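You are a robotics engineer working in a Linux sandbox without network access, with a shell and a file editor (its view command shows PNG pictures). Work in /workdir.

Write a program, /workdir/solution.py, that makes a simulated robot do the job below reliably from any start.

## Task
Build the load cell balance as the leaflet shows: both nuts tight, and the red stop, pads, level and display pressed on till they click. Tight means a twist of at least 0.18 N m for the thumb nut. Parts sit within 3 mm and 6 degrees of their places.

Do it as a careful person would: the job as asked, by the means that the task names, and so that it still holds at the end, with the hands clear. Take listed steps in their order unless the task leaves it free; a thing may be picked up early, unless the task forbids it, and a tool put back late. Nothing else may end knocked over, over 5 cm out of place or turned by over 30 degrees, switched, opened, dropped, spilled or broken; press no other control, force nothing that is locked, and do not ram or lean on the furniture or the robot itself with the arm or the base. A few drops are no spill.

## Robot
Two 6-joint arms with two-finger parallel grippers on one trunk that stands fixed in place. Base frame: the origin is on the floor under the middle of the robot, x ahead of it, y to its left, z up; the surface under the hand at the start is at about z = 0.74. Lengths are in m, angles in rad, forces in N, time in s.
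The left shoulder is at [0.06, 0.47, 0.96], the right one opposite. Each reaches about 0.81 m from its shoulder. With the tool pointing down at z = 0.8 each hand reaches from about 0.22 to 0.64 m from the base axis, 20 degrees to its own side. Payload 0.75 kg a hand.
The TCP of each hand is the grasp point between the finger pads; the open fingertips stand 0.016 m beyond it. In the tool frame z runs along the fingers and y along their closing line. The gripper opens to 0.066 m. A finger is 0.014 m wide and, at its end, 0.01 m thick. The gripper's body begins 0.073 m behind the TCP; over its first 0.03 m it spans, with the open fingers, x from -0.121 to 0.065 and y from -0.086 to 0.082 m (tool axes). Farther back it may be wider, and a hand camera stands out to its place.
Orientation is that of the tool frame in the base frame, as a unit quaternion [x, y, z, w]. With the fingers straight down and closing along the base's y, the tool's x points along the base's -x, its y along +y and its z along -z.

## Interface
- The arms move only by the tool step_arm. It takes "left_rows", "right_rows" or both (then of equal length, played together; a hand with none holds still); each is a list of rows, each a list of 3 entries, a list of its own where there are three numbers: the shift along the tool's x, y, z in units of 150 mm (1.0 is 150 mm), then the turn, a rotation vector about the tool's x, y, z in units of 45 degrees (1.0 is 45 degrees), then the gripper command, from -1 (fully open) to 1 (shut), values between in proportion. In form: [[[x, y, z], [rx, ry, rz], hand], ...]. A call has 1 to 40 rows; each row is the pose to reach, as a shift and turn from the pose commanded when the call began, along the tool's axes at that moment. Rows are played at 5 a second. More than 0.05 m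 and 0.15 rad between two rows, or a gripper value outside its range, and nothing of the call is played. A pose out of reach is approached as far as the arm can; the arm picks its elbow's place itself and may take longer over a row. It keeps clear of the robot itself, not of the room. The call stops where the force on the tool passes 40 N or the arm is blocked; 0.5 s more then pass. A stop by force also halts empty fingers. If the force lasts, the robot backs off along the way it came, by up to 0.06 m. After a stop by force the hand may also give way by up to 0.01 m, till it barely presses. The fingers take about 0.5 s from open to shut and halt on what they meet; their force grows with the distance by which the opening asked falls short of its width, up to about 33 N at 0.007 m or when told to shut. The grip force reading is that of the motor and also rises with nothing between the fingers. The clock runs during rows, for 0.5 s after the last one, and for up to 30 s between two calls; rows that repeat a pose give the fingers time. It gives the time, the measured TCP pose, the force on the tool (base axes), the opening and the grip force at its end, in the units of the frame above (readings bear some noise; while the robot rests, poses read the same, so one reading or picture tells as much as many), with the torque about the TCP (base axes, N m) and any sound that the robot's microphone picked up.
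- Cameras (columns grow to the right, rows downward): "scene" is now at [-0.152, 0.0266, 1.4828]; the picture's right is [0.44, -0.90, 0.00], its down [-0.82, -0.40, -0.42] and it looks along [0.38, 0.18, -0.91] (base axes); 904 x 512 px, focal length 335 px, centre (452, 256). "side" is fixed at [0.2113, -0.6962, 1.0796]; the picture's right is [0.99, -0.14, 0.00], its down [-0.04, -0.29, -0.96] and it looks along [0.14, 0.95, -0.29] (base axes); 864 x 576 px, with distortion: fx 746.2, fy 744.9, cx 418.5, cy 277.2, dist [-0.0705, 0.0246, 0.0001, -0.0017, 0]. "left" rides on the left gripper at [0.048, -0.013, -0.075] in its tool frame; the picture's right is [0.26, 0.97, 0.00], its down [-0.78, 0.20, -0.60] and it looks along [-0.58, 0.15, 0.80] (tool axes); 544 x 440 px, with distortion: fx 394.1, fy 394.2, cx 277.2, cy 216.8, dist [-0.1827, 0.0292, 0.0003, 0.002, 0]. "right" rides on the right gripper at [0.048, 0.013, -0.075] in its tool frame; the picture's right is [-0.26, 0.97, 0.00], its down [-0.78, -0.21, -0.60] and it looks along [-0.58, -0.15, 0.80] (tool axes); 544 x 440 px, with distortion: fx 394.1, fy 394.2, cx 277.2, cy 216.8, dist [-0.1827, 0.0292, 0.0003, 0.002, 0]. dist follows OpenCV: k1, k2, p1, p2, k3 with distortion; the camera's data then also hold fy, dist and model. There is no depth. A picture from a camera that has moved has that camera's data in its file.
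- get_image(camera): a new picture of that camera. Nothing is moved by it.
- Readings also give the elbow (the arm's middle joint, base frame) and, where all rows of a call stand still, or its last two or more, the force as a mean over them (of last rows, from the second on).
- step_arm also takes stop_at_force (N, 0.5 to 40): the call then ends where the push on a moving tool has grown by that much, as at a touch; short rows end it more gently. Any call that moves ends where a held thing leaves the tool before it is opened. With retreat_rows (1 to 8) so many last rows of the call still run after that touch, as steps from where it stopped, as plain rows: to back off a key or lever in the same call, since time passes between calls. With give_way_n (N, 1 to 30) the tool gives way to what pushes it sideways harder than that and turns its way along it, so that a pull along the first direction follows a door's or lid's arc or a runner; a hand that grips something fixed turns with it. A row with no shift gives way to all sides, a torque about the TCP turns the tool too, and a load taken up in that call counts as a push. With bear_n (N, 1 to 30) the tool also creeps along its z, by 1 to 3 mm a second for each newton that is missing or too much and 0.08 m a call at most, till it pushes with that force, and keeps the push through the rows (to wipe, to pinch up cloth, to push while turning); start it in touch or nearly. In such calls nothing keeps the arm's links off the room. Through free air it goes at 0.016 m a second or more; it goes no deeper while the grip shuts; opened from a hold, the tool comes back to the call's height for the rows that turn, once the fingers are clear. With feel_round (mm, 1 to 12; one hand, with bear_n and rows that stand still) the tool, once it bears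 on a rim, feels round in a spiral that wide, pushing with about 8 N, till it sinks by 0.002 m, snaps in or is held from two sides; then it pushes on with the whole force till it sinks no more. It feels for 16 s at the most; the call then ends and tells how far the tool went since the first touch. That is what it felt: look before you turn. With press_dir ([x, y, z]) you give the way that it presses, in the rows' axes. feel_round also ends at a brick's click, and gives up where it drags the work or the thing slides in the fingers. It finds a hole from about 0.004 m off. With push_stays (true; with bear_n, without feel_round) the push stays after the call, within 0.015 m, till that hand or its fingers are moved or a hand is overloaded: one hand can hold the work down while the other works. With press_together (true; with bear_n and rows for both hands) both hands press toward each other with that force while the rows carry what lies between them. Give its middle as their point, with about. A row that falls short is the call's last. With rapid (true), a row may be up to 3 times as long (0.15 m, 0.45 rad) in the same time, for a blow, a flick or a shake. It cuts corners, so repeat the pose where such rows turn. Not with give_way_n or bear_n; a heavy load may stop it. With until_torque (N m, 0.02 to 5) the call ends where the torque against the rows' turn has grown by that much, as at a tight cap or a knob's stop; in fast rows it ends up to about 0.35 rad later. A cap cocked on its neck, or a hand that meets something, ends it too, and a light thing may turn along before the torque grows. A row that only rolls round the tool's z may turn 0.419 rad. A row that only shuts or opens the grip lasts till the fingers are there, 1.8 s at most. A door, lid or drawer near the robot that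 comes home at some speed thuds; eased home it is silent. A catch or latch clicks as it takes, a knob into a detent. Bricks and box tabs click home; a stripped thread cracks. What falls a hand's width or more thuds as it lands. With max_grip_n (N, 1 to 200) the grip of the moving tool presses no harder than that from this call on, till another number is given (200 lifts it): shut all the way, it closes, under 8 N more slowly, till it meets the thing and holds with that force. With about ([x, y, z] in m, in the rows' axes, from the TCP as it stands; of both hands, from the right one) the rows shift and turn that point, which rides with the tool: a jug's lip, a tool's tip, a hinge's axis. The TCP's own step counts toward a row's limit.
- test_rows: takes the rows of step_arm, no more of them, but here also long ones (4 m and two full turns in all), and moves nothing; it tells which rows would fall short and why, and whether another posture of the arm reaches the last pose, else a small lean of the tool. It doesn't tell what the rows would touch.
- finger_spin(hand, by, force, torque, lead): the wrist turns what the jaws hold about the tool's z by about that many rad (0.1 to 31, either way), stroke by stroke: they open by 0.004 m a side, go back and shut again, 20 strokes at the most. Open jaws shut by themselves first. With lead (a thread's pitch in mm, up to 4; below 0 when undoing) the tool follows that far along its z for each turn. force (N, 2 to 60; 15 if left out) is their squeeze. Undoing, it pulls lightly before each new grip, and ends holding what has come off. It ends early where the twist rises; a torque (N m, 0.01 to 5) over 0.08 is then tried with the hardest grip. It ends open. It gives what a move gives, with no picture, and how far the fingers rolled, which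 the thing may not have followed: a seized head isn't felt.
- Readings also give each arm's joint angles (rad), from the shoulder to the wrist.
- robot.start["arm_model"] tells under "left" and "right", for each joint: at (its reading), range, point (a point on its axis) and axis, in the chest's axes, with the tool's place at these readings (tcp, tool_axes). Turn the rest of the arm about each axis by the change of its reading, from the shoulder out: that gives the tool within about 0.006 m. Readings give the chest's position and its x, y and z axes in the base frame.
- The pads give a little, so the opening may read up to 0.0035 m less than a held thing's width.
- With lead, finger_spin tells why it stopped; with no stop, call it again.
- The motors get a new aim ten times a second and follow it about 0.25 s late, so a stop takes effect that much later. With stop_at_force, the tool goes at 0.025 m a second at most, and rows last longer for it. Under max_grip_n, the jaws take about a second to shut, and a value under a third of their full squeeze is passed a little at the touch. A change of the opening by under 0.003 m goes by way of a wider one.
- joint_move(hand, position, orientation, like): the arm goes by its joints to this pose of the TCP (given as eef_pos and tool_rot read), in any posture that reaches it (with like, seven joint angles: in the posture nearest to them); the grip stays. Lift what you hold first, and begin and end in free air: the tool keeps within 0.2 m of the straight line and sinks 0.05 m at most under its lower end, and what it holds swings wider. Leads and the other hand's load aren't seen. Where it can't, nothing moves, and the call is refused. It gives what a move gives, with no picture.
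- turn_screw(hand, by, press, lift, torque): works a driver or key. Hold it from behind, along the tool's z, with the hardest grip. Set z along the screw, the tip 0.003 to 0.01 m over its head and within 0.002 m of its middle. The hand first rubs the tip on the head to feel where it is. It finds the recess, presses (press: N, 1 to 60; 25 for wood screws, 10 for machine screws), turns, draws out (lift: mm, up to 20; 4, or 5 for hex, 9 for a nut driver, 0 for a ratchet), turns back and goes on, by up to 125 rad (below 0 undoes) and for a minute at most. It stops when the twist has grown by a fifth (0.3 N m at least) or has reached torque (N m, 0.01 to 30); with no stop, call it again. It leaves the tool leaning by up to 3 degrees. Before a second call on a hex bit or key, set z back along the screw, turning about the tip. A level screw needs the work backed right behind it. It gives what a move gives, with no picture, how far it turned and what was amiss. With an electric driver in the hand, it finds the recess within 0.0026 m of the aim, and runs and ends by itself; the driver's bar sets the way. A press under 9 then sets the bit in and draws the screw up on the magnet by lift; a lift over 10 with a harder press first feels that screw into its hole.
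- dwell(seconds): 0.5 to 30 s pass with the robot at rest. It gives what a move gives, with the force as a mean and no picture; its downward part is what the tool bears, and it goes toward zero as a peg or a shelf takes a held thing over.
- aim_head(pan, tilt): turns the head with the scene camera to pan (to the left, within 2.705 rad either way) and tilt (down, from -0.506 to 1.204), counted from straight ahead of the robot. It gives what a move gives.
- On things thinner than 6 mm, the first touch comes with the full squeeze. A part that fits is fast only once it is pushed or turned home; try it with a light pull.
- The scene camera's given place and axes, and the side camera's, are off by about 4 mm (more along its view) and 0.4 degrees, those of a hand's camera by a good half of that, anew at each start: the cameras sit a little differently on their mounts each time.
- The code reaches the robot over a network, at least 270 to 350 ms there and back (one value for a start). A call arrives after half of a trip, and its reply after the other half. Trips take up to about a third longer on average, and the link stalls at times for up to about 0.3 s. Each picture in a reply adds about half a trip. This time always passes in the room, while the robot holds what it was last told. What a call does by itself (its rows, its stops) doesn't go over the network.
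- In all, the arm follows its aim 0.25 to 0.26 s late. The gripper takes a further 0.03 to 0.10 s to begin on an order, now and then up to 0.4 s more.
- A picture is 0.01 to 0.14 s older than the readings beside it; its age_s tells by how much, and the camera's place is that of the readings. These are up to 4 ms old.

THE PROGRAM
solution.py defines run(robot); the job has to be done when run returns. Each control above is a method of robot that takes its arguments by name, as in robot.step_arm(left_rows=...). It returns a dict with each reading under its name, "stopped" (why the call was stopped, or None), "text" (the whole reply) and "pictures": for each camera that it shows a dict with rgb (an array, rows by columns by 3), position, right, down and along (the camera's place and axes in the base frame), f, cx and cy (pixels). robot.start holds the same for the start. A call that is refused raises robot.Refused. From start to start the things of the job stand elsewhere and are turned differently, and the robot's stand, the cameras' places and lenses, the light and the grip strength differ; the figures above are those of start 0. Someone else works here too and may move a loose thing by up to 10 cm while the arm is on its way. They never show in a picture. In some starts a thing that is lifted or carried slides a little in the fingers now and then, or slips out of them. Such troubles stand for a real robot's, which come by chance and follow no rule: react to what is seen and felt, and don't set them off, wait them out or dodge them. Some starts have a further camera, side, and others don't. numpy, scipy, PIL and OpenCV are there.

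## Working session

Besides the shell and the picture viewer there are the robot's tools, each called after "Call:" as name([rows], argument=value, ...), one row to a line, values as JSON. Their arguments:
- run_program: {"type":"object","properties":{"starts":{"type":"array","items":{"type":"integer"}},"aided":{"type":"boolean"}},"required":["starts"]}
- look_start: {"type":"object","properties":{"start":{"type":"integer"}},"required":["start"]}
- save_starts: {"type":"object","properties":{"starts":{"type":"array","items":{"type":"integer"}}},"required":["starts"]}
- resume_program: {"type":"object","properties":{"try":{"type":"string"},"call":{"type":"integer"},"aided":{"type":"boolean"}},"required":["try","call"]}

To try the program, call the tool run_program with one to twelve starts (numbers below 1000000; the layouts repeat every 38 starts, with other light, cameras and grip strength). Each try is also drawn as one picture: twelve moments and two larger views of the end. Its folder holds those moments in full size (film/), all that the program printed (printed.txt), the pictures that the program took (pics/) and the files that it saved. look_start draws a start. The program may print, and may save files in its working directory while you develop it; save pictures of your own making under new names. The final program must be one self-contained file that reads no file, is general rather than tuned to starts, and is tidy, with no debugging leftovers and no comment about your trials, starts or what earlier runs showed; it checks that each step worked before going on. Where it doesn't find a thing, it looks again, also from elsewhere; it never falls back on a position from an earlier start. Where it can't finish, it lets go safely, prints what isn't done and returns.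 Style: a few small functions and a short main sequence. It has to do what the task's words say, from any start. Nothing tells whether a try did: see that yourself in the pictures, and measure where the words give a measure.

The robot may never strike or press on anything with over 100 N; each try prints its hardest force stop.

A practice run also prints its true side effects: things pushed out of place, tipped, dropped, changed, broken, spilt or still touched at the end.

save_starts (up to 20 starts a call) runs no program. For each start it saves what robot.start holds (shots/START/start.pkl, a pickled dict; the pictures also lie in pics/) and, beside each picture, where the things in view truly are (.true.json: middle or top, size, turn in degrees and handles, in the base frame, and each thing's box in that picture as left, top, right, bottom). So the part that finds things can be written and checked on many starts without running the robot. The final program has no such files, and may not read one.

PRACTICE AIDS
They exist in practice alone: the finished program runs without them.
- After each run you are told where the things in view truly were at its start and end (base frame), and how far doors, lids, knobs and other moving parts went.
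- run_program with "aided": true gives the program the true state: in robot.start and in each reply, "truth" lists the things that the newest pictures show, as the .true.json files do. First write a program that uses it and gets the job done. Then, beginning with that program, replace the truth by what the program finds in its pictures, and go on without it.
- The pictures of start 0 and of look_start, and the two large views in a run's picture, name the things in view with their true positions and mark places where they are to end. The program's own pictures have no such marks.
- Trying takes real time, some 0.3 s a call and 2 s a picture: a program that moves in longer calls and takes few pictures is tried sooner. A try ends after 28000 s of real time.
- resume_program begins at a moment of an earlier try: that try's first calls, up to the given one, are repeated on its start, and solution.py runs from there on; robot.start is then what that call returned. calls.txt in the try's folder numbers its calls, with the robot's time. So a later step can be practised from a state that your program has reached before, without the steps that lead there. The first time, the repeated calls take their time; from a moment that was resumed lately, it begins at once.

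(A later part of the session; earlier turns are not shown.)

Call:
run_program(starts=[110,98,102,145,111,114,122,127,128,140,144,135], aided=true)

```text
start 110: the program ran to its end; ended at 1836 s after 833 calls; force stops 0; side effects: none; picture: runs/033_start110/film.png
truly, at the start (base frame, m): blue spacer middle [0.488, 0.407, 0.746], turned 71.0 degrees; bar load cell middle [0.31, 0.389, 0.765], turned -69.0 degrees; blue spacer middle [0.416, 0.386, 0.746], turned 78.0 degrees; pan carrier middle [0.316, -0.175, 0.748], turned -23.0 degrees; round pan middle [0.479, -0.164, 0.753], turned -1.0 degrees; overload stop middle [0.25, 0.26, 0.746], turned 169.0 degrees; thumb nut middle [0.545, 0.136, 0.747], turned 132.0 degrees; thumb nut middle [0.554, 0.2, 0.747], turned 36.0 degrees; bubble level middle [0.543, 0.43, 0.748], turned 165.0 degrees; display module middle [0.566, 0.291, 0.751], turned -10.0 degrees; pan pad middle [0.43, 0.48, 0.749], turned 88.0 degrees; pan pad middle [0.33, 0.496, 0.749], turned -60.0 degrees; pan pad middle [0.507, 0.328, 0.749], turned -161.0 degrees; pan pad middle [0.379, 0.279, 0.749], turned -9.0 degrees; balance base middle [0.365, 0.13, 0.768], turned -90.0 degrees; yellow tipped slug middle [0.35, -0.31, 0.76], turned 0.0 degrees
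truly, at the end (base frame, m): blue spacer middle [0.385, 0.215, 0.76], turned -89.0 degrees; bar load cell middle [0.385, 0.162, 0.791], turned -90.0 degrees; blue spacer middle [0.386, 0.109, 0.794], turned -90.0 degrees; pan carrier middle [0.386, 0.109, 0.808], turned 90.0 degrees; round pan middle [0.385, 0.108, 0.835], turned 84.0 degrees; overload stop middle [0.386, 0.109, 0.76], turned 170.0 degrees; thumb nut middle [0.386, 0.109, 0.816], turned -135.0 degrees; thumb nut middle [0.385, 0.215, 0.795], turned 131.0 degrees; bubble level middle [0.31, 0.036, 0.762], turned 76.0 degrees; display module middle [0.309, 0.201, 0.765], turned -89.0 degrees; pan pad middle [0.386, 0.063, 0.818], turned 43.0 degrees; pan pad middle [0.432, 0.109, 0.818], turned -105.0 degrees; pan pad middle [0.386, 0.155, 0.818], turned -178.0 degrees; pan pad middle [0.34, 0.109, 0.818], turned 48.0 degrees; check weight body middle [0.385, -0.46, 0.788], turned -90.0 degrees; blue weight case middle [0.3, 0.58, 0.748], turned -84.0 degrees
221 load cell: the load cell is not where it seemed to be
1676 display: the display does not go on
1836 The balance is built.

start 98: the program ran to its end; ended at 4182 s after 2035 calls; force stops 0; side effects: none; picture: runs/033_start98/film.png
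truly, at the start (base frame, m): blue spacer middle [0.517, 0.329, 0.746], turned 148.0 degrees; bar load cell middle [0.393, 0.259, 0.765], turned -93.0 degrees; blue spacer middle [0.497, 0.235, 0.746], turned 36.0 degrees; pan carrier middle [0.394, -0.307, 0.748], turned -4.0 degrees; round pan middle [0.586, -0.181, 0.753], turned 93.0 degrees; overload stop middle [0.711, 0.365, 0.746], turned 63.0 degrees; thumb nut middle [0.345, 0.12, 0.747], turned 123.0 degrees; thumb nut middle [0.576, 0.28, 0.747], turned -64.0 degrees; bubble level middle [0.695, 0.309, 0.748], turned -101.0 degrees; display module middle [0.619, -0.056, 0.751], turned -52.0 degrees; pan pad middle [0.519, 0.434, 0.749], turned -123.0 degrees; pan pad middle [0.619, 0.291, 0.749], turned -120.0 degrees; pan pad middle [0.592, 0.154, 0.749], turned -29.0 degrees; pan pad middle [0.575, 0.008, 0.749], turned 19.0 degrees; balance base middle [0.465, 0.03, 0.768], turned -90.0 degrees
truly, at the end (base frame, m): blue spacer middle [0.488, 0.111, 0.76], turned 90.0 degrees; bar load cell middle [0.487, 0.058, 0.791], turned -91.0 degrees; blue spacer middle [0.487, 0.005, 0.794], turned -91.0 degrees; pan carrier middle [0.486, 0.005, 0.808], turned 89.0 degrees; round pan middle [0.586, -0.181, 0.753], turned 93.0 degrees; overload stop middle [0.487, 0.005, 0.76], turned 33.0 degrees; thumb nut middle [0.488, 0.111, 0.795], turned 60.0 degrees; thumb nut middle [0.486, 0.005, 0.816], turned -134.0 degrees; bubble level middle [0.41, -0.067, 0.762], turned -130.0 degrees; display module middle [0.47, -0.148, 0.751], turned 29.0 degrees; pan pad middle [0.532, 0.004, 0.818], turned -139.0 degrees; pan pad middle [0.487, 0.051, 0.818], turned 179.0 degrees; pan pad middle [0.485, -0.041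, 0.818], turned -44.0 degrees; pan pad middle [0.44, 0.006, 0.818], turned 3.0 degrees; green tipped slug middle [0.405, -0.41, 0.76], turned 0.0 degrees; blue weight case middle [0.4, 0.48, 0.748], turned -84.0 degrees
2171 display: the display cannot be brought to its seat
2418 display: the display cannot be brought to its seat
2668 display: the display cannot be brought to its seat
2920 display: the display cannot be brought to its seat
3170 display: the display cannot be brought to its seat
3416 display: the display cannot be brought to its seat
3666 display: the display cannot be brought to its seat
3921 display: the display cannot be brought to its seat
4172 display: the display cannot be brought to its seat
4181 Not done: display, pan

start 102: the program ran to its end; ended at 2598 s after 1210 calls; force stops 0; side effects: none; picture: runs/033_start102/film.png
truly, at the start (base frame, m): blue spacer middle [0.583, 0.195, 0.746], turned -151.0 degrees; bar load cell middle [0.457, 0.202, 0.765], turned -10.0 degrees; blue spacer middle [0.648, 0.354, 0.746], turned 142.0 degrees; pan carrier middle [0.401, -0.29, 0.748], turned 43.0 degrees; round pan middle [0.568, -0.293, 0.753], turned -95.0 degrees; overload stop middle [0.492, 0.368, 0.746], turned 21.0 degrees; thumb nut middle [0.651, 0.267, 0.747], turned -149.0 degrees; thumb nut middle [0.667, -0.125, 0.747], turned 174.0 degrees; bubble level middle [0.39, 0.264, 0.748], turned -113.0 degrees; display module middle [0.553, -0.157, 0.751], turned -18.0 degrees; pan pad middle [0.672, 0.172, 0.749], turned -59.0 degrees; pan pad middle [0.537, 0.304, 0.749], turned -36.0 degrees; pan pad middle [0.58, 0.131, 0.749], turned -88.0 degrees; pan pad middle [0.349, -0.065, 0.749], turned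 -103.0 degrees; brown mailer front wall middle [0.385, 0.78, 0.741], turned to 0.0 degrees (shut 90.0, open 0.0); brown mailer right front ear middle [0.386, 0.67, 0.741], turned to -0.0 degrees (shut 90.0, open 0.0)
truly, at the end (base frame, m): blue spacer middle [0.491, 0.008, 0.794], turned 91.0 degrees; bar load cell middle [0.49, 0.06, 0.791], turned -89.0 degrees; blue spacer middle [0.489, 0.113, 0.76], turned 91.0 degrees; pan carrier middle [0.49, 0.007, 0.808], turned 92.0 degrees; round pan middle [0.491, 0.006, 0.835], turned -30.0 degrees; overload stop middle [0.49, 0.008, 0.76], turned -24.0 degrees; thumb nut middle [0.489, 0.114, 0.795], turned 126.0 degrees; thumb nut middle [0.49, 0.007, 0.816], turned 90.0 degrees; bubble level middle [0.414, -0.065, 0.762], turned -159.0 degrees; display module middle [0.413, 0.1, 0.765], turned -89.0 degrees; pan pad middle [0.536, 0.009, 0.818], turned -43.0 degrees; pan pad middle [0.489, 0.053, 0.818], turned -72.0 degrees; pan pad middle [0.492, -0.039, 0.818], turned -69.0 degrees; green tipped slug middle [0.405, -0.41, 0.76], turned 0.0 degrees; blue weight case middle [0.4, 0.48, 0.748], turned -84.0 degrees; check weight body middle [0.485, -0.56, 0.788], turned -90.0 degrees
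truly, parts that move: brown mailer front wall turns from 90 (shut) to 0 (open) degrees: 0 at the start, 0 to 0 on the way, 0 at the end; brown mailer right front ear turns from 90 (shut) to 0 (open) degrees: -0 at the start, -0 to -0 on the way, -0 at the end
2598 The balance is built.

start 145: the program ran to its end; ended at 2113 s after 926 calls; force stops 0; side effects: none; picture: runs/033_start145/film.png
truly, at the start (base frame, m): blue spacer middle [0.571, 0.191, 0.746], turned -70.0 degrees; bar load cell middle [0.385, 0.221, 0.765], turned -73.0 degrees; blue spacer middle [0.507, 0.248, 0.746], turned -53.0 degrees; pan carrier middle [0.358, -0.229, 0.748], turned -100.0 degrees; round pan middle [0.53, -0.261, 0.753], turned 122.0 degrees; overload stop middle [0.317, 0.29, 0.746], turned 111.0 degrees; thumb nut middle [0.644, 0.298, 0.747], turned -59.0 degrees; thumb nut middle [0.563, 0.122, 0.747], turned 8.0 degrees; bubble level middle [0.335, 0.342, 0.748], turned 144.0 degrees; display module middle [0.571, -0.112, 0.751], turned -62.0 degrees; pan pad middle [0.535, -0.029, 0.749], turned -31.0 degrees; pan pad middle [0.323, 0.216, 0.749], turned 135.0 degrees; pan pad middle [0.298, -0.111, 0.749], turned -32.0 degrees; pan pad middle [0.634, -0.025, 0.749], turned 3.0 degrees; balance base middle [0.415, -0.02, 0.768], turned -90.0 degrees; green tipped slug middle [0.355, -0.46, 0.76], turned 0.0 degrees
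truly, at the end (base frame, m): blue spacer middle [0.435, -0.043, 0.794], turned -90.0 degrees; bar load cell middle [0.434, 0.011, 0.791], turned -90.0 degrees; blue spacer middle [0.434, 0.064, 0.76], turned -89.0 degrees; pan carrier middle [0.435, -0.042, 0.808], turned -90.0 degrees; round pan middle [0.434, -0.042, 0.835], turned 152.0 degrees; overload stop middle [0.436, -0.042, 0.76], turned 38.0 degrees; thumb nut middle [0.435, -0.042, 0.816], turned -127.0 degrees; thumb nut middle [0.434, 0.064, 0.795], turned -59.0 degrees; bubble level middle [0.359, -0.115, 0.762], turned 71.0 degrees; display module middle [0.359, 0.05, 0.765], turned -89.0 degrees; pan pad middle [0.435, -0.088, 0.818], turned -76.0 degrees; pan pad middle [0.435, 0.004, 0.818], turned 119.0 degrees; pan pad middle [0.389, -0.042, 0.818], turned -18.0 degrees; pan pad middle [0.481, -0.042, 0.818], turned 12.0 degrees; green tipped slug middle [0.355, -0.46, 0.76], turned 0.0 degrees; yellow tipped slug middle [0.4, -0.46, 0.76], turned 0.0 degrees
236 load cell: the arm was stopped in row 7 (left hand): the held thing left the tool
1725 pad 4: the pad cannot be set as it is held
2112 The balance is built.

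start 111: the program ran to its end; ended at 1932 s after 898 calls; force stops 0; side effects: none; picture: runs/033_start111/film.png
truly, at the start (base frame, m): blue spacer middle [0.447, 0.329, 0.746], turned 107.0 degrees; bar load cell middle [0.365, 0.255, 0.765], turned -115.0 degrees; blue spacer middle [0.543, 0.136, 0.746], turned -69.0 degrees; pan carrier middle [0.341, -0.275, 0.748], turned -40.0 degrees; round pan middle [0.553, -0.25, 0.753], turned -3.0 degrees; overload stop middle [0.634, 0.393, 0.746], turned -63.0 degrees; thumb nut middle [0.625, 0.268, 0.747], turned 127.0 degrees; thumb nut middle [0.431, 0.386, 0.747], turned 87.0 degrees; bubble level middle [0.546, 0.275, 0.748], turned -60.0 degrees; display module middle [0.542, 0.035, 0.751], turned -87.0 degrees; pan pad middle [0.3, 0.092, 0.749], turned -117.0 degrees; pan pad middle [0.624, 0.124, 0.749], turned 25.0 degrees; pan pad middle [0.395, -0.144, 0.749], turned -46.0 degrees; pan pad middle [0.343, -0.151, 0.749], turned -30.0 degrees; blue weight case middle [0.35, 0.48, 0.748], turned -84.0 degrees; balance base middle [0.415, 0.03, 0.768], turned -90.0 degrees
truly, at the end (base frame, m): blue spacer middle [0.437, 0.005, 0.794], turned 90.0 degrees; bar load cell middle [0.437, 0.059, 0.791], turned -90.0 degrees; blue spacer middle [0.437, 0.112, 0.76], turned -90.0 degrees; pan carrier middle [0.438, 0.006, 0.808], turned 90.0 degrees; round pan middle [0.437, 0.004, 0.835], turned 39.0 degrees; overload stop middle [0.437, 0.006, 0.76], turned -107.0 degrees; thumb nut middle [0.437, 0.006, 0.816], turned 29.0 degrees; thumb nut middle [0.437, 0.112, 0.795], turned 50.0 degrees; bubble level middle [0.36, -0.066, 0.762], turned -75.0 degrees; display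 module middle [0.361, 0.099, 0.765], turned -90.0 degrees; pan pad middle [0.484, 0.006, 0.818], turned -163.0 degrees; pan pad middle [0.392, 0.006, 0.818], turned 42.0 degrees; pan pad middle [0.437, -0.04, 0.818], turned -31.0 degrees; pan pad middle [0.438, 0.052, 0.818], turned -41.0 degrees; green tipped slug middle [0.355, -0.41, 0.76], turned 0.0 degrees; check weight body middle [0.435, -0.56, 0.788], turned -90.0 degrees
242 load cell: the load cell is not where it seemed to be
1932 The balance is built.

start 114: the program ran to its end; ended at 1662 s after 780 calls; force stops 0; side effects: none; picture: runs/033_start114/film.png
truly, at the start (base frame, m): blue spacer middle [0.371, 0.468, 0.746], turned -43.0 degrees; bar load cell middle [0.371, 0.355, 0.765], turned 5.0 degrees; blue spacer middle [0.506, 0.344, 0.746], turned -120.0 degrees; pan carrier middle [0.309, -0.108, 0.748], turned 179.0 degrees; round pan middle [0.525, -0.159, 0.753], turned -180.0 degrees; overload stop middle [0.266, 0.397, 0.746], turned -37.0 degrees; thumb nut middle [0.4, 0.29, 0.747], turned -66.0 degrees; thumb nut middle [0.503, 0.285, 0.747], turned 69.0 degrees; bubble level middle [0.547, 0.193, 0.748], turned -132.0 degrees; display module middle [0.497, 0.113, 0.751], turned 96.0 degrees; pan pad middle [0.253, 0.162, 0.749], turned -105.0 degrees; pan pad middle [0.33, 0.404, 0.749], turned 79.0 degrees; pan pad middle [0.481, -0.068, 0.749], turned -135.0 degrees; pan pad middle [0.52, -0.034, 0.749], turned 103.0 degrees; balance base middle [0.365, 0.13, 0.768], turned -90.0 degrees; yellow tipped slug middle [0.35, -0.31, 0.76], turned 0.0 degrees
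truly, at the end (base frame, m): blue spacer middle [0.387, 0.212, 0.76], turned -91.0 degrees; bar load cell middle [0.388, 0.159, 0.791], turned -90.0 degrees; blue spacer middle [0.389, 0.106, 0.794], turned 90.0 degrees; pan carrier middle [0.388, 0.106, 0.808], turned -89.0 degrees; round pan middle [0.388, 0.105, 0.835], turned -90.0 degrees; overload stop middle [0.387, 0.107, 0.76], turned -67.0 degrees; thumb nut middle [0.388, 0.106, 0.816], turned -85.0 degrees; thumb nut middle [0.387, 0.213, 0.795], turned 52.0 degrees; bubble level middle [0.31, 0.035, 0.762], turned -27.0 degrees; display module middle [0.311, 0.2, 0.765], turned -90.0 degrees; pan pad middle [0.342, 0.105, 0.818], turned -133.0 degrees; pan pad middle [0.388, 0.152, 0.818], turned 35.0 degrees; pan pad middle [0.389, 0.06, 0.818], turned -164.0 degrees; pan pad middle [0.434, 0.107, 0.818], turned 164.0 degrees; check weight body middle [0.385, -0.46, 0.788], turned -90.0 degrees; blue weight case middle [0.3, 0.58, 0.748], turned -84.0 degrees
1662 The balance is built.

start 122: the program ran to its end; ended at 1022 s after 422 calls; force stops 0; side effects: none; picture: runs/033_start122/film.png
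truly, at the start (base frame, m): blue spacer middle [0.398, 0.402, 0.746], turned -83.0 degrees; bar load cell middle [0.285, 0.336, 0.765], turned -86.0 degrees; blue spacer middle [0.243, 0.076, 0.746], turned -99.0 degrees; pan carrier middle [0.304, -0.19, 0.748], turned 22.0 degrees; round pan middle [0.477, -0.187, 0.753], turned 20.0 degrees; overload stop middle [0.353, 0.35, 0.746], turned 40.0 degrees; thumb nut middle [0.472, 0.403, 0.747], turned -129.0 degrees; thumb nut middle [0.503, -0.035, 0.747], turned -97.0 degrees; bubble level middle [0.501, 0.112, 0.748], turned 83.0 degrees; display module middle [0.473, 0.292, 0.751], turned 176.0 degrees; pan pad middle [0.528, 0.052, 0.749], turned 48.0 degrees; pan pad middle [0.489, 0.023, 0.749], turned -121.0 degrees; pan pad middle [0.595, 0.051, 0.749], turned 24.0 degrees; pan pad middle [0.381, 0.286, 0.749], turned -16.0 degrees; balance base middle [0.365, 0.08, 0.768], turned -90.0 degrees; red weight tin middle [0.395, 0.535, 0.748], turned -102.0 degrees
truly, at the end (base frame, m): blue spacer middle [0.388, 0.163, 0.76], turned -90.0 degrees; bar load cell middle [0.387, 0.111, 0.791], turned -90.0 degrees; blue spacer middle [0.239, 0.006, 0.746], turned -100.0 degrees; pan carrier middle [0.304, -0.19, 0.748], turned 22.0 degrees; round pan middle [0.477, -0.187, 0.753], turned 20.0 degrees; overload stop middle [0.387, 0.057, 0.76], turned 9.0 degrees; thumb nut middle [0.387, 0.163, 0.795], turned 161.0 degrees; thumb nut middle [0.503, -0.035, 0.747], turned -97.0 degrees; bubble level middle [0.501, 0.112, 0.748], turned 83.0 degrees; display module middle [0.473, 0.292, 0.751], turned 176.0 degrees; pan pad middle [0.528, 0.052, 0.749], turned 48.0 degrees; pan pad middle [0.489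, 0.023, 0.749], turned -121.0 degrees; pan pad middle [0.595, 0.051, 0.749], turned 24.0 degrees; pan pad middle [0.381, 0.286, 0.749], turned -16.0 degrees; check weight body middle [0.385, -0.51, 0.788], turned -90.0 degrees; blue weight case middle [0.3, 0.53, 0.748], turned -84.0 degrees
740 second spacer: the arm was stopped in row 8 (left hand): the held thing left the tool
773 second spacer: the spacer is not where it seemed to be
806 second spacer: something is in the way beside the spacer
839 second spacer: something is in the way beside the spacer
872 second spacer: something is in the way beside the spacer
907 second spacer: something is in the way beside the spacer
942 second spacer: something is in the way beside the spacer
977 second spacer: something is in the way beside the spacer
1011 second spacer: something is in the way beside the spacer
1022 Not done: second spacer, carrier, second nut, pad 1, pad 2, pad 3, pad 4, level, display, pan

start 127: the program ran to its end; ended at 1844 s after 818 calls; force stops 0; side effects: none; picture: runs/033_start127/film.png
truly, at the start (base frame, m): blue spacer middle [0.43, 0.493, 0.746], turned 166.0 degrees; bar load cell middle [0.352, 0.399, 0.765], turned 85.0 degrees; blue spacer middle [0.559, 0.306, 0.746], turned 106.0 degrees; pan carrier middle [0.351, -0.174, 0.748], turned 149.0 degrees; round pan middle [0.544, -0.093, 0.753], turned 19.0 degrees; overload stop middle [0.529, 0.073, 0.746], turned -57.0 degrees; thumb nut middle [0.573, 0.412, 0.747], turned 84.0 degrees; thumb nut middle [0.514, 0.433, 0.747], turned -115.0 degrees; bubble level middle [0.518, 0.366, 0.748], turned -167.0 degrees; display module middle [0.443, 0.34, 0.751], turned -108.0 degrees; pan pad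 middle [0.608, 0.136, 0.749], turned -133.0 degrees; pan pad middle [0.572, 0.122, 0.749], turned -47.0 degrees; pan pad middle [0.547, 0.233, 0.749], turned -89.0 degrees; pan pad middle [0.302, 0.249, 0.749], turned -70.0 degrees; balance base middle [0.415, 0.13, 0.768], turned -90.0 degrees; blue weight case middle [0.35, 0.58, 0.748], turned -84.0 degrees
truly, at the end (base frame, m): blue spacer middle [0.436, 0.213, 0.76], turned 90.0 degrees; bar load cell middle [0.435, 0.161, 0.791], turned -90.0 degrees; blue spacer middle [0.435, 0.107, 0.794], turned 90.0 degrees; pan carrier middle [0.436, 0.107, 0.808], turned 90.0 degrees; round pan middle [0.435, 0.107, 0.835], turned 0.0 degrees; overload stop middle [0.436, 0.107, 0.76], turned -72.0 degrees; thumb nut middle [0.435, 0.108, 0.816], turned -6.0 degrees; thumb nut middle [0.436, 0.213, 0.795], turned 173.0 degrees; bubble level middle [0.359, 0.035, 0.762], turned 147.0 degrees; display module middle [0.36, 0.2, 0.765], turned -90.0 degrees; pan pad middle [0.482, 0.107, 0.818], turned -94.0 degrees; pan pad middle [0.435, 0.061, 0.818], turned -67.0 degrees; pan pad middle [0.436, 0.153, 0.818], turned -89.0 degrees; pan pad middle [0.39, 0.107, 0.818], turned -86.0 degrees; check weight body middle [0.435, -0.46, 0.788], turned -90.0 degrees; blue weight case middle [0.35, 0.58, 0.748], turned -84.0 degrees
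228 load cell: the load cell is not where it seemed to be
1472 pad 3: the pad cannot be set as it is held
1844 The balance is built.

start 128: the program ran to its end; ended at 1958 s after 880 calls; force stops 0; side effects: none; picture: runs/033_start128/film.png
truly, at the start (base frame, m): blue spacer middle [0.552, 0.23, 0.746], turned -12.0 degrees; bar load cell middle [0.336, 0.262, 0.765], turned -96.0 degrees; blue spacer middle [0.431, 0.251, 0.746], turned -20.0 degrees; pan carrier middle [0.283, -0.237, 0.748], turned -14.0 degrees; round pan middle [0.46, -0.225, 0.753], turned 30.0 degrees; overload stop middle [0.432, 0.181, 0.746], turned 111.0 degrees; thumb nut middle [0.598, 0.129, 0.747], turned -36.0 degrees; thumb nut middle [0.418, 0.41, 0.747], turned -103.0 degrees; bubble level middle [0.499, 0.068, 0.748], turned -98.0 degrees; display module middle [0.536, -0.09, 0.751], turned -178.0 degrees; pan pad middle [0.588, 0.086, 0.749], turned -78.0 degrees; pan pad middle [0.583, -0.007, 0.749], turned -171.0 degrees; pan pad middle [0.275, 0.195, 0.749], turned -62.0 degrees; pan pad middle [0.526, 0.175, 0.749], turned 153.0 degrees; balance base middle [0.365, 0.03, 0.768], turned -90.0 degrees; blue weight case middle [0.3, 0.48, 0.748], turned -84.0 degrees
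truly, at the end (base frame, m): blue spacer middle [0.386, 0.006, 0.794], turned -91.0 degrees; bar load cell middle [0.386, 0.059, 0.791], turned -91.0 degrees; blue spacer middle [0.387, 0.112, 0.76], turned -90.0 degrees; pan carrier middle [0.386, 0.006, 0.808], turned 89.0 degrees; round pan middle [0.386, 0.005, 0.835], turned 46.0 degrees; overload stop middle [0.386, 0.007, 0.76], turned 155.0 degrees; thumb nut middle [0.386, 0.006, 0.816], turned -45.0 degrees; thumb nut middle [0.387, 0.113, 0.795], turned 161.0 degrees; bubble level middle [0.309, -0.065, 0.762], turned -99.0 degrees; display module middle [0.311, 0.1, 0.765], turned -90.0 degrees; pan pad middle [0.34, 0.007, 0.818], turned -91.0 degrees; pan pad middle [0.387, 0.052, 0.818], turned 143.0 degrees; pan pad middle [0.432, 0.005, 0.818], turned -47.0 degrees; pan pad middle [0.386, -0.04, 0.818], turned 125.0 degrees; check weight body middle [0.385, -0.56, 0.788], turned -90.0 degrees; yellow tipped slug middle [0.35, -0.41, 0.76], turned 0.0 degrees
1398 pad 1: the pad is not where it seemed to be
1790 display: the display has slid in the fingers
1958 The balance is built.

start 140: the program ran to its end; ended at 2350 s after 1092 calls; force stops 0; side effects: none; picture: runs/033_start140/film.png
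truly, at the start (base frame, m): blue spacer middle [0.583, 0.195, 0.746], turned -151.0 degrees; bar load cell middle [0.457, 0.202, 0.765], turned -10.0 degrees; blue spacer middle [0.648, 0.354, 0.746], turned 142.0 degrees; pan carrier middle [0.401, -0.29, 0.748], turned 43.0 degrees; round pan middle [0.568, -0.293, 0.753], turned -95.0 degrees; overload stop middle [0.492, 0.368, 0.746], turned 21.0 degrees; thumb nut middle [0.651, 0.267, 0.747], turned -149.0 degrees; thumb nut middle [0.667, -0.125, 0.747], turned 174.0 degrees; bubble level middle [0.39, 0.264, 0.748], turned -113.0 degrees; display module middle [0.553, -0.157, 0.751], turned -18.0 degrees; pan pad middle [0.672, 0.172, 0.749], turned -59.0 degrees; pan pad middle [0.537, 0.304, 0.749], turned -36.0 degrees; pan pad middle [0.58, 0.131, 0.749], turned -88.0 degrees; pan pad middle [0.349, -0.065, 0.749], turned -103.0 degrees; brown mailer front wall middle [0.385, 0.78, 0.741], turned to 0.0 degrees (shut 90.0, open 0.0); balance base middle [0.465, 0.03, 0.768], turned -90.0 degrees
truly, at the end (base frame, m): blue spacer middle [0.491, 0.007, 0.794], turned -89.0 degrees; bar load cell middle [0.49, 0.06, 0.791], turned -89.0 degrees; blue spacer middle [0.489, 0.113, 0.76], turned 91.0 degrees; pan carrier middle [0.491, 0.007, 0.808], turned 90.0 degrees; round pan middle [0.491, 0.007, 0.835], turned -31.0 degrees; overload stop middle [0.489, 0.007, 0.76], turned -23.0 degrees; thumb nut middle [0.489, 0.113, 0.795], turned 124.0 degrees; thumb nut middle [0.49, 0.007, 0.816], turned 69.0 degrees; bubble level middle [0.413, -0.066, 0.762], turned -158.0 degrees; display module middle [0.413, 0.099, 0.765], turned -90.0 degrees; pan pad middle [0.537, 0.008, 0.818], turned -58.0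 degrees; pan pad middle [0.49, 0.053, 0.818], turned -78.0 degrees; pan pad middle [0.491, -0.039, 0.818], turned -102.0 degrees; pan pad middle [0.445, 0.007, 0.818], turned -90.0 degrees; green tipped slug middle [0.405, -0.41, 0.76], turned 0.0 degrees; blue weight case middle [0.4, 0.48, 0.748], turned -84.0 degrees
truly, parts that move: brown mailer front wall turns from 90 (shut) to 0 (open) degrees: 0 at the start, 0 to 0 on the way, 0 at the end
751 second spacer: the spacer is not where it seemed to be
2350 The balance is built.

start 144: the program ran to its end; ended at 2258 s after 996 calls; force stops 0; side effects: none; picture: runs/033_start144/film.png
truly, at the start (base frame, m): blue spacer middle [0.444, 0.458, 0.746], turned -131.0 degrees; bar load cell middle [0.359, 0.358, 0.765], turned 67.0 degrees; blue spacer middle [0.581, 0.419, 0.746], turned 0.0 degrees; pan carrier middle [0.435, -0.224, 0.748], turned 55.0 degrees; round pan middle [0.6, -0.161, 0.753], turned -178.0 degrees; overload stop middle [0.602, 0.084, 0.746], turned 78.0 degrees; thumb nut middle [0.452, 0.344, 0.747], turned 149.0 degrees; thumb nut middle [0.617, 0.254, 0.747], turned 175.0 degrees; bubble level middle [0.668, 0.4, 0.748], turned 32.0 degrees; display module middle [0.53, 0.301, 0.751], turned -11.0 degrees; pan pad middle [0.43, 0.397, 0.749], turned 139.0 degrees; pan pad middle [0.655, 0.174, 0.749], turned -18.0 degrees; pan pad middle [0.592, 0.303, 0.749], turned -19.0 degrees; pan pad middle [0.595, 0.347, 0.749], turned 26.0 degrees; balance base middle [0.465, 0.08, 0.768], turned -90.0 degrees; blue weight case middle [0.4, 0.53, 0.748], turned -84.0 degrees
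truly, at the end (base frame, m): blue spacer middle [0.487, 0.059, 0.794], turned 90.0 degrees; bar load cell middle [0.487, 0.111, 0.791], turned -90.0 degrees; blue spacer middle [0.486, 0.164, 0.76], turned -89.0 degrees; pan carrier middle [0.487, 0.058, 0.808], turned 90.0 degrees; round pan middle [0.487, 0.057, 0.835], turned -108.0 degrees; overload stop middle [0.487, 0.058, 0.76], turned -9.0 degrees; thumb nut middle [0.486, 0.164, 0.795], turned 106.0 degrees; thumb nut middle [0.487, 0.058, 0.816], turned 70.0 degrees; bubble level middle [0.41, -0.015, 0.762], turned 3.0 degrees; display module middle [0.41, 0.15, 0.765], turned -89.0 degrees; pan pad middle [0.487, 0.104, 0.818], turned 92.0 degrees; pan pad middle [0.533, 0.058, 0.818], turned -33.0 degrees; pan pad middle [0.487, 0.012, 0.818], turned -50.0 degrees; pan pad middle [0.441, 0.058, 0.818], turned 43.0 degrees; check weight body middle [0.485, -0.51, 0.788], turned -90.0 degrees; blue weight case middle [0.4, 0.53, 0.748], turned -84.0 degrees
104 red stop: the red stop is not where it seemed to be
174 red stop: the red stop cannot be set as it is held
237 red stop: the red stop cannot be set as it is held
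2257 The balance is built.

start 135: the program ran to its end; ended at 3196 s after 1401 calls; force stops 0; side effects: none; picture: runs/033_start135/film.png
truly, at the start (base frame, m): blue spacer middle [0.435, 0.249, 0.746], turned 22.0 degrees; bar load cell middle [0.466, 0.343, 0.765], turned 12.0 degrees; blue spacer middle [0.595, 0.234, 0.746], turned -142.0 degrees; pan carrier middle [0.412, -0.304, 0.748], turned 105.0 degrees; round pan middle [0.572, -0.333, 0.753], turned -79.0 degrees; overload stop middle [0.682, 0.167, 0.746], turned 79.0 degrees; thumb nut middle [0.511, 0.241, 0.747], turned 6.0 degrees; thumb nut middle [0.484, 0.157, 0.747], turned -52.0 degrees; bubble level middle [0.546, 0.144, 0.748], turned 126.0 degrees; display module middle [0.63, -0.14, 0.751], turned -6.0 degrees; pan pad middle [0.416, 0.137, 0.749], turned 5.0 degrees; pan pad middle [0.344, 0.072, 0.749], turned -104.0 degrees; pan pad middle [0.438, 0.178, 0.749], turned -135.0 degrees; pan pad middle [0.473, -0.21, 0.749], turned 95.0 degrees; balance base middle [0.465, -0.02, 0.768], turned -90.0 degrees; blue weight case middle [0.4, 0.43, 0.748], turned -84.0 degrees
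truly, at the end (base frame, m): blue spacer middle [0.485, 0.069, 0.76], turned -89.0 degrees; bar load cell middle [0.486, 0.016, 0.791], turned -89.0 degrees; blue spacer middle [0.487, -0.037, 0.794], turned -89.0 degrees; pan carrier middle [0.487, -0.037, 0.808], turned 90.0 degrees; round pan middle [0.438, -0.084, 0.814], turned -97.0 degrees; overload stop middle [0.487, -0.037, 0.76], turned 49.0 degrees; thumb nut middle [0.487, -0.037, 0.816], turned -5.0 degrees; thumb nut middle [0.486, 0.069, 0.795], turned -116.0 degrees; bubble level middle [0.411, -0.11, 0.762], turned 157.0 degrees; display module middle [0.41, 0.055, 0.765], turned -89.0 degrees; pan pad middle [0.533, -0.037, 0.818], turned 34.0 degrees; pan pad middle [0.487, -0.083, 0.818], turned -89.0 degrees; pan pad middle [0.486, 0.009, 0.818], turned -136.0 degrees; pan pad middle [0.441, -0.038, 0.818], turned 93.0 degrees; green tipped slug middle [0.405, -0.46, 0.76], turned 0.0 degrees; yellow tipped slug middle [0.45, -0.46, 0.76], turned 0.0 degrees
116 red stop: the red stop cannot be set as it is held
408 load cell: the load cell is not to be seen in the fingers
478 load cell: the arm was stopped in row 10 (left hand): the held thing left the tool
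678 first nut: the first nut does not go on
814 first nut: the first nut does not go on
967 first nut: the first nut does not go on
1086 first nut: the arm was stopped in row 7 (left hand): the held thing left the tool
2862 pan: the pan does not drop over the pads
2902 pan: the pan does not drop over the pads
2943 pan: the pan does not drop over the pads
2984 pan: the pan does not drop over the pads
3024 pan: the pan does not drop over the pads
3064 pan: the pan does not drop over the pads
3104 pan: the pan does not drop over the pads
3144 pan: the pan does not drop over the pads
3184 pan: the pan does not drop over the pads
3196 Not done: pan
```

```bash
cd /workdir; cp -r src dev/src_033; L=runs/033_start98/log.txt; n=$(grep -n "kept level" $L | cut -d: -f1); sed -n "$n,\$p" $L | grep -v "^  \[" | head -50 | cut -c1-150; grep -n "^  display\|staging" $L | head -12
```

```text
kept level t=1927.8 cpu 115
  display display right 30 0 64 [606. -47.]
  display display right 30 0 64 [611. -47.]
  over [ -9.46  -0.24 -16.26]
  grip 62.8 64 [-2.14  0.47 -1.78]
  staging [ 459. -143.  740.]
  display display right 0 0 36 [ 459. -143.]
  over [ -0.98  -0.63 -28.44]
  grip 34.8 36 [ 0.02  1.05 -0.51]
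  staging [ 459. -143.  740.]
  display display right 0 0 36 [ 459. -143.]
  over [ -0.11   1.43 -25.23]
  grip 35.0 36 [-1.73 -0.14  0.21]
  staging [ 459. -143.  740.]
  display display right 0 0 36 [ 459. -143.]
  over [ -0.04   0.37 -24.8 ]
  grip 34.9 36 [-0.68 -0.2  -0.12]
  staging [ 459. -143.  740.]
  display display right 0 0 36 [ 459. -143.]
  over [  0.26  -0.74 -21.87]
  grip 34.9 36 [ 0.09 -0.24 -0.56]
  staging [ 459. -143.  740.]
  display display right 0 0 36 [ 459. -143.]
  over [  0.44  -0.17 -25.56]
  grip 34.8 36 [-1.35  0.03 -0.48]
  staging [ 459. -143.  740.]
  display display right 0 0 36 [ 459. -143.]
  over [  0.75   0.1  -24.96]
  grip 35.0 36 [-1.33 -0.11 -1.36]
  staging [ 459. -143.  740.]
  display display right 0 0 36 [ 459. -143.]
  over [  0.39   0.57 -24.84]
  grip 34.8 36 [-0.73  0.12 -0.23]
  staging [ 459. -143.  740.]
!! display: the display cannot be brought to its seat
  found pan 0.99 [ 585. -170.  740.] 0
  found display 0.96 [ 459. -143.  740.] 30
  display display right 0 0 36 [ 459. -143.]
  over [  0.61   0.78 -25.86]
  grip 34.8 36 [-0.92  0.66  0.12]
  staging [ 459. -143.  740.]
  display display right 0 0 36 [ 459. -143.]
  over [  1.21   1.55 -25.99]
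  grip 34.9 36 [0.04 0.48 0.97]
  staging [ 459. -143.  740.]
  display display right 0 0 36 [ 459. -143.]
  over [  1.05   1.56 -23.97]
  grip 35.1 36 [0.38 0.26 0.42]
  staging [ 459. -143.  740.]
  display display right 0 0 36 [ 459. -143.]
79:  staging [519. 190. 740.]
431:  display display right 30 0 64 [606. -47.]
433:  display display right 30 0 64 [611. -47.]
439:  staging [ 459. -143.  740.]
440:  display display right 0 0 36 [ 459. -143.]
446:  staging [ 459. -143.  740.]
447:  display display right 0 0 36 [ 459. -143.]
453:  staging [ 459. -143.  740.]
454:  display display right 0 0 36 [ 459. -143.]
460:  staging [ 459. -143.  740.]
461:  display display right 0 0 36 [ 459. -143.]
467:  staging [ 459. -143.  740.]
```

```bash
cd /workdir; L=runs/033_start122/log.txt; n=$(grep -n "kept first nut" $L | cut -d: -f1); sed -n "$n,\$p" $L | grep -v "found" | head -60 | cut -c1-170; grep "found spacer" $L
```

```text
kept first nut t=711.4 cpu 61
  second spacer spacer left 0 0 26 [249.  79.]
  [67] sight 1.00 114 [0.8 1.9 0.8] [ -0.  -0. -61.]
  [68] sight 0.94 107 [-0.1 -0.1 -0.6] [ 0. -0.  0.]
  over [  0.6    1.4  -28.38]
  grip 25.3 26 [-1.08  0.79 -3.81]
   stopped: stopped in row 8 (left hand): the held thing left the tool; the commanded pose is now the 
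!! second spacer: the arm was stopped in row 8 (left hand): the held thing left the tool
  second spacer spacer left 0 0 26 [247.  80.]
  [69] sight 1.00 114 [-0.5 -4.3  0.7] [-0. -0. 12.]
  [70] sight 0.00 0 [ 2.9  8.  -0. ] [-0.  0. 17.]
!! second spacer: the spacer is not where it seemed to be
  second spacer spacer left 0 0 26 [246.  10.]
  [71] sight 1.00 114 [0.2 3.4 0.8] [ 0. -0. 40.]
  [72] sight 0.95 108 [-0.3  0.1 -0.3] [ 0. -0. -1.]
  over [  1.51   0.14 -23.48]
!! second spacer: something is in the way beside the spacer
  second spacer spacer left 0 0 26 [243.  11.]
  [73] sight 1.00 114 [ 0.2 -0.1  0.4] [-0. -0.  1.]
  [74] sight 0.96 109 [-0.3 -0.2 -0.5] [ 0. -0. -1.]
  over [  1.4   -0.16 -23.9 ]
!! second spacer: something is in the way beside the spacer
  second spacer spacer left 0 0 26 [243.  11.]
  [75] sight 1.00 114 [ 0.2 -0.2  0.5] [-0. -0.  1.]
  [76] sight 0.96 109 [-0.2  0.2 -0.3] [-0. -0. -1.]
  over [  1.91   0.48 -26.68]
!! second spacer: something is in the way beside the spacer
  second spacer spacer left 0 0 26 [243.  11.]
  [77] sight 1.00 114 [0.2 0.1 0.3] [-0. -0.  0.]
  [78] sight 0.96 109 [-0.2  0.  -0.3] [ 0. -0. -0.]
  over [  0.53   1.06 -25.75]
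!! second spacer: something is in the way beside the spacer
  second spacer spacer left 0 0 26 [243.  11.]
  [79] sight 1.00 114 [ 0.4 -0.4  0.4] [-0. -0.  1.]
  [80] sight 0.95 108 [-0.4  0.4 -0.5] [-0. -0. -0.]
  over [  1.11   1.24 -26.18]
!! second spacer: something is in the way beside the spacer
  second spacer spacer left 0 0 26 [243.  11.]
  [81] sight 1.00 114 [ 0.2 -0.1  0.5] [-0. -0.  1.]
  [82] sight 0.95 108 [-0.1 -0.1 -0.7] [-0. -0. -1.]
  over [  0.97   0.39 -27.1 ]
!! second spacer: something is in the way beside the spacer
  second spacer spacer left 0 0 26 [243.  11.]
  [83] sight 1.00 114 [0.2 0.1 0.5] [-0. -0.  1.]
  [84] sight 0.95 108 [-0.5 -0.1 -0.5] [ 0. -0. -1.]
  over [  0.37   0.16 -26.79]
!! second spacer: something is in the way beside the spacer
kept second spacer t=1011.4 cpu 143
!! Not done: second spacer, carrier, second nut, pad 1, pad 2, pad 3, pad 4, level, display, pan
  found spacer 0.88 [405. 409. 740.] 96
  found spacer 0.83 [249.  79. 740.] 84
  found spacer 0.97 [247.  80. 740.] 80
  found spacer 0.61 [246.  10. 740.] 78
  found spacer 0.61 [243.  11. 741.] 80
  found spacer 0.56 [243.  11. 740.] 80
  found spacer 0.63 [243.  11. 741.] 80
  found spacer 0.55 [243.  11. 741.] 80
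  found spacer 0.63 [243.  11. 741.] 80
  found spacer 0.53 [243.  11. 740.] 80
```

```bash
cd /workdir; L=runs/033_start135/log.txt; n=$(grep -n "kept display" $L | cut -d: -f1); sed -n "$n,\$p" $L | grep -v "found" | head -60 | cut -c1-170
```

```text
kept display t=2718.0 cpu 248
  pan pan right 0 0 2 [ 579. -347.]
  [294] sight 0.96 147 [-13.3  -1.1  -1.4] [ 0. -1. -0.]
  pan pan right 0 0 2 [ 566. -348.]
  [295] sight 0.96 167 [ 0.  -0.3  0.1] [-0. -1.  0.]
  [296] sight 0.75 56 [ 0.   0.1 -0.2] [-1. -0. -0.]
  over [  0.18  -0.33 -25.46]
  grip 2.4 2 [-0.35 -1.54 -0.32]
  [297] plate True 1.00 38 [ 0.7 -0.1 -0.3] [-0. -0. -1.]
  [298] built 1.00 11 [-0.   0.1 -0. ] [-0.  0.  3.]
  lined [0.33 1.73 1.9 ] 0.91
  [299] plate True 1.00 24 [ 0.3 -0.1 -0. ] [-0.  0. -1.]
  [300] built 0.00 0 [0. 0. 0.] [0. 0. 0.]
  lined [-0.72 -1.38 -1.92] 0.88
  lower 3.0 [0.79 0.97 5.02] [11.3, 14.6, -4.1] False
  lower 1.0 [0.88 0.89 3.82] [2.5, 4.2, 5.3] False
  [301] plate True 0.99 85 [-0.4 -0.2 -0.5] [-0.  1. -0.]
  [302] built 0.78 132 [8.  3.3 1.4] [-25.  73.   0.]
  pan off [1.42 9.56] 1.41 4.36 (487.0 -28.0 837.0 -12.0) (487.0 -37.0 808.0 90.0)
  [303] plate True 1.00 26 [0.2 0.3 0. ] [ 0.  0. -1.]
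  pushed right 0.0 [-0.16  0.45  1.38] 5.4
  [304] plate True 0.98 81 [-0.1 -0.2 -0.5] [-0.  1. -0.]
  [305] built 0.80 138 [-10.1  -1.8  -2.8] [ 18. -41.   0.]
  pan off [-2.31 -0.75] -0.58 1.79 (484.0 -38.0 835.0 -10.0) (487.0 -37.0 808.0 90.0)
  [306] plate True 1.00 17 [ 0.2 -0.  -0. ] [-0.  0.  0.]
  pushed right 0.0 [2.06 0.38 2.93] 5.1
  [307] plate False 0.50 27 [-0.1 -0.4 -0.4] [-0.  0.  1.]
  [308] built 0.08 14 [-19.2   2.2  -1.6] [22. 10.  0.]
  [309] plate True 0.69 37 [-0.   0.1 -0.4] [-1.  0.  0.]
  [310] built 0.12 24 [0.7 7.4 0.5] [-5. 20.  0.]
  [311] plate True 0.78 61 [-0.2 -0.1 -0.6] [-1.  1.  0.]
  [312] built 0.09 15 [-13.2  18.5  -1.8] [14. 19. -0.]
  [313] plate False 0.48 28 [-0.2 -0.  -0.5] [-0.  0.  0.]
  [314] built 0.29 40 [-20.8  27.8   1.2] [-10. -83.   0.]
  [315] plate True 0.69 47 [ 0.1  0.2 -0.3] [-1.  0. -0.]
  [316] built 0.13 26 [-0.2  7.8  1. ] [24. -4.  0.]
!! pan: the pan does not drop over the pads
  [317] plate True 0.77 58 [ 0.1 -0.1 -0.3] [-0.  1.  0.]
  [318] built 0.09 16 [-11.4  18.8  -3.7] [-35.  28.   0.]
  [319] plate True 0.79 61 [-0.1 -0.2 -0.2] [-1.  1.  0.]
  [320] built 0.08 13 [-13.6  18.5  -1.5] [ 7. 30. -0.]
  [321] plate False 0.49 26 [-0.  -0.3 -0.4] [-0.  0.  0.]
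  [322] built 0.09 14 [-9.8 11.6 -3.9] [-19.  -2.   0.]
  [323] plate True 0.63 31 [-0.2  0.3 -0.4] [-1.  0.  0.]
  [324] built 0.12 24 [-3.9  6.8 -0.3] [25.  8.  0.]
  [325] plate True 0.80 63 [-0.1 -0.  -0.2] [-0.  1. -0.]
  [326] built 0.10 18 [-12.5  19.5  -2. ] [-41.  15.  -0.]
  [327] plate False 0.52 25 [ 0.2 -0.3 -0.4] [-0.  0.  1.]
  [328] built 0.28 41 [-23.4  25.   -3.5] [ -19. -105.    0.]
  [329] plate True 0.62 35 [ 0.2 -0.  -0.5] [-0.  0.  1.]
  [330] built 0.12 23 [ 5.5 16.1  2.3] [-22.   8.   0.]
!! pan: the pan does not drop over the pads
  [331] plate True 0.80 64 [-0.  -0.  -0.3] [-1.  1.  0.]
  [332] built 0.08 14 [-6.6  3.6 -0.3] [-21.  17.   0.]
  [333] plate True 0.75 60 [ 0.1  0.2 -0.3] [-0.  1.  0.]
  [334] built 0.09 16 [-11.9  18.5  -3.9] [-6. 31.  0.]
  [335] plate False 0.47 27 [ 0.2  0.1 -0.3] [-0.  0.  0.]
  [336] built 0.29 39 [-20.7  27.4   0.6] [-14. -86.   0.]
  [337] plate True 0.69 40 [ 0.2  0.1 -0.4] [-1.  0.  0.]
  [338] built 0.14 24 [ 3.8 25.5  0.9] [-81.  -8.   0.]
```

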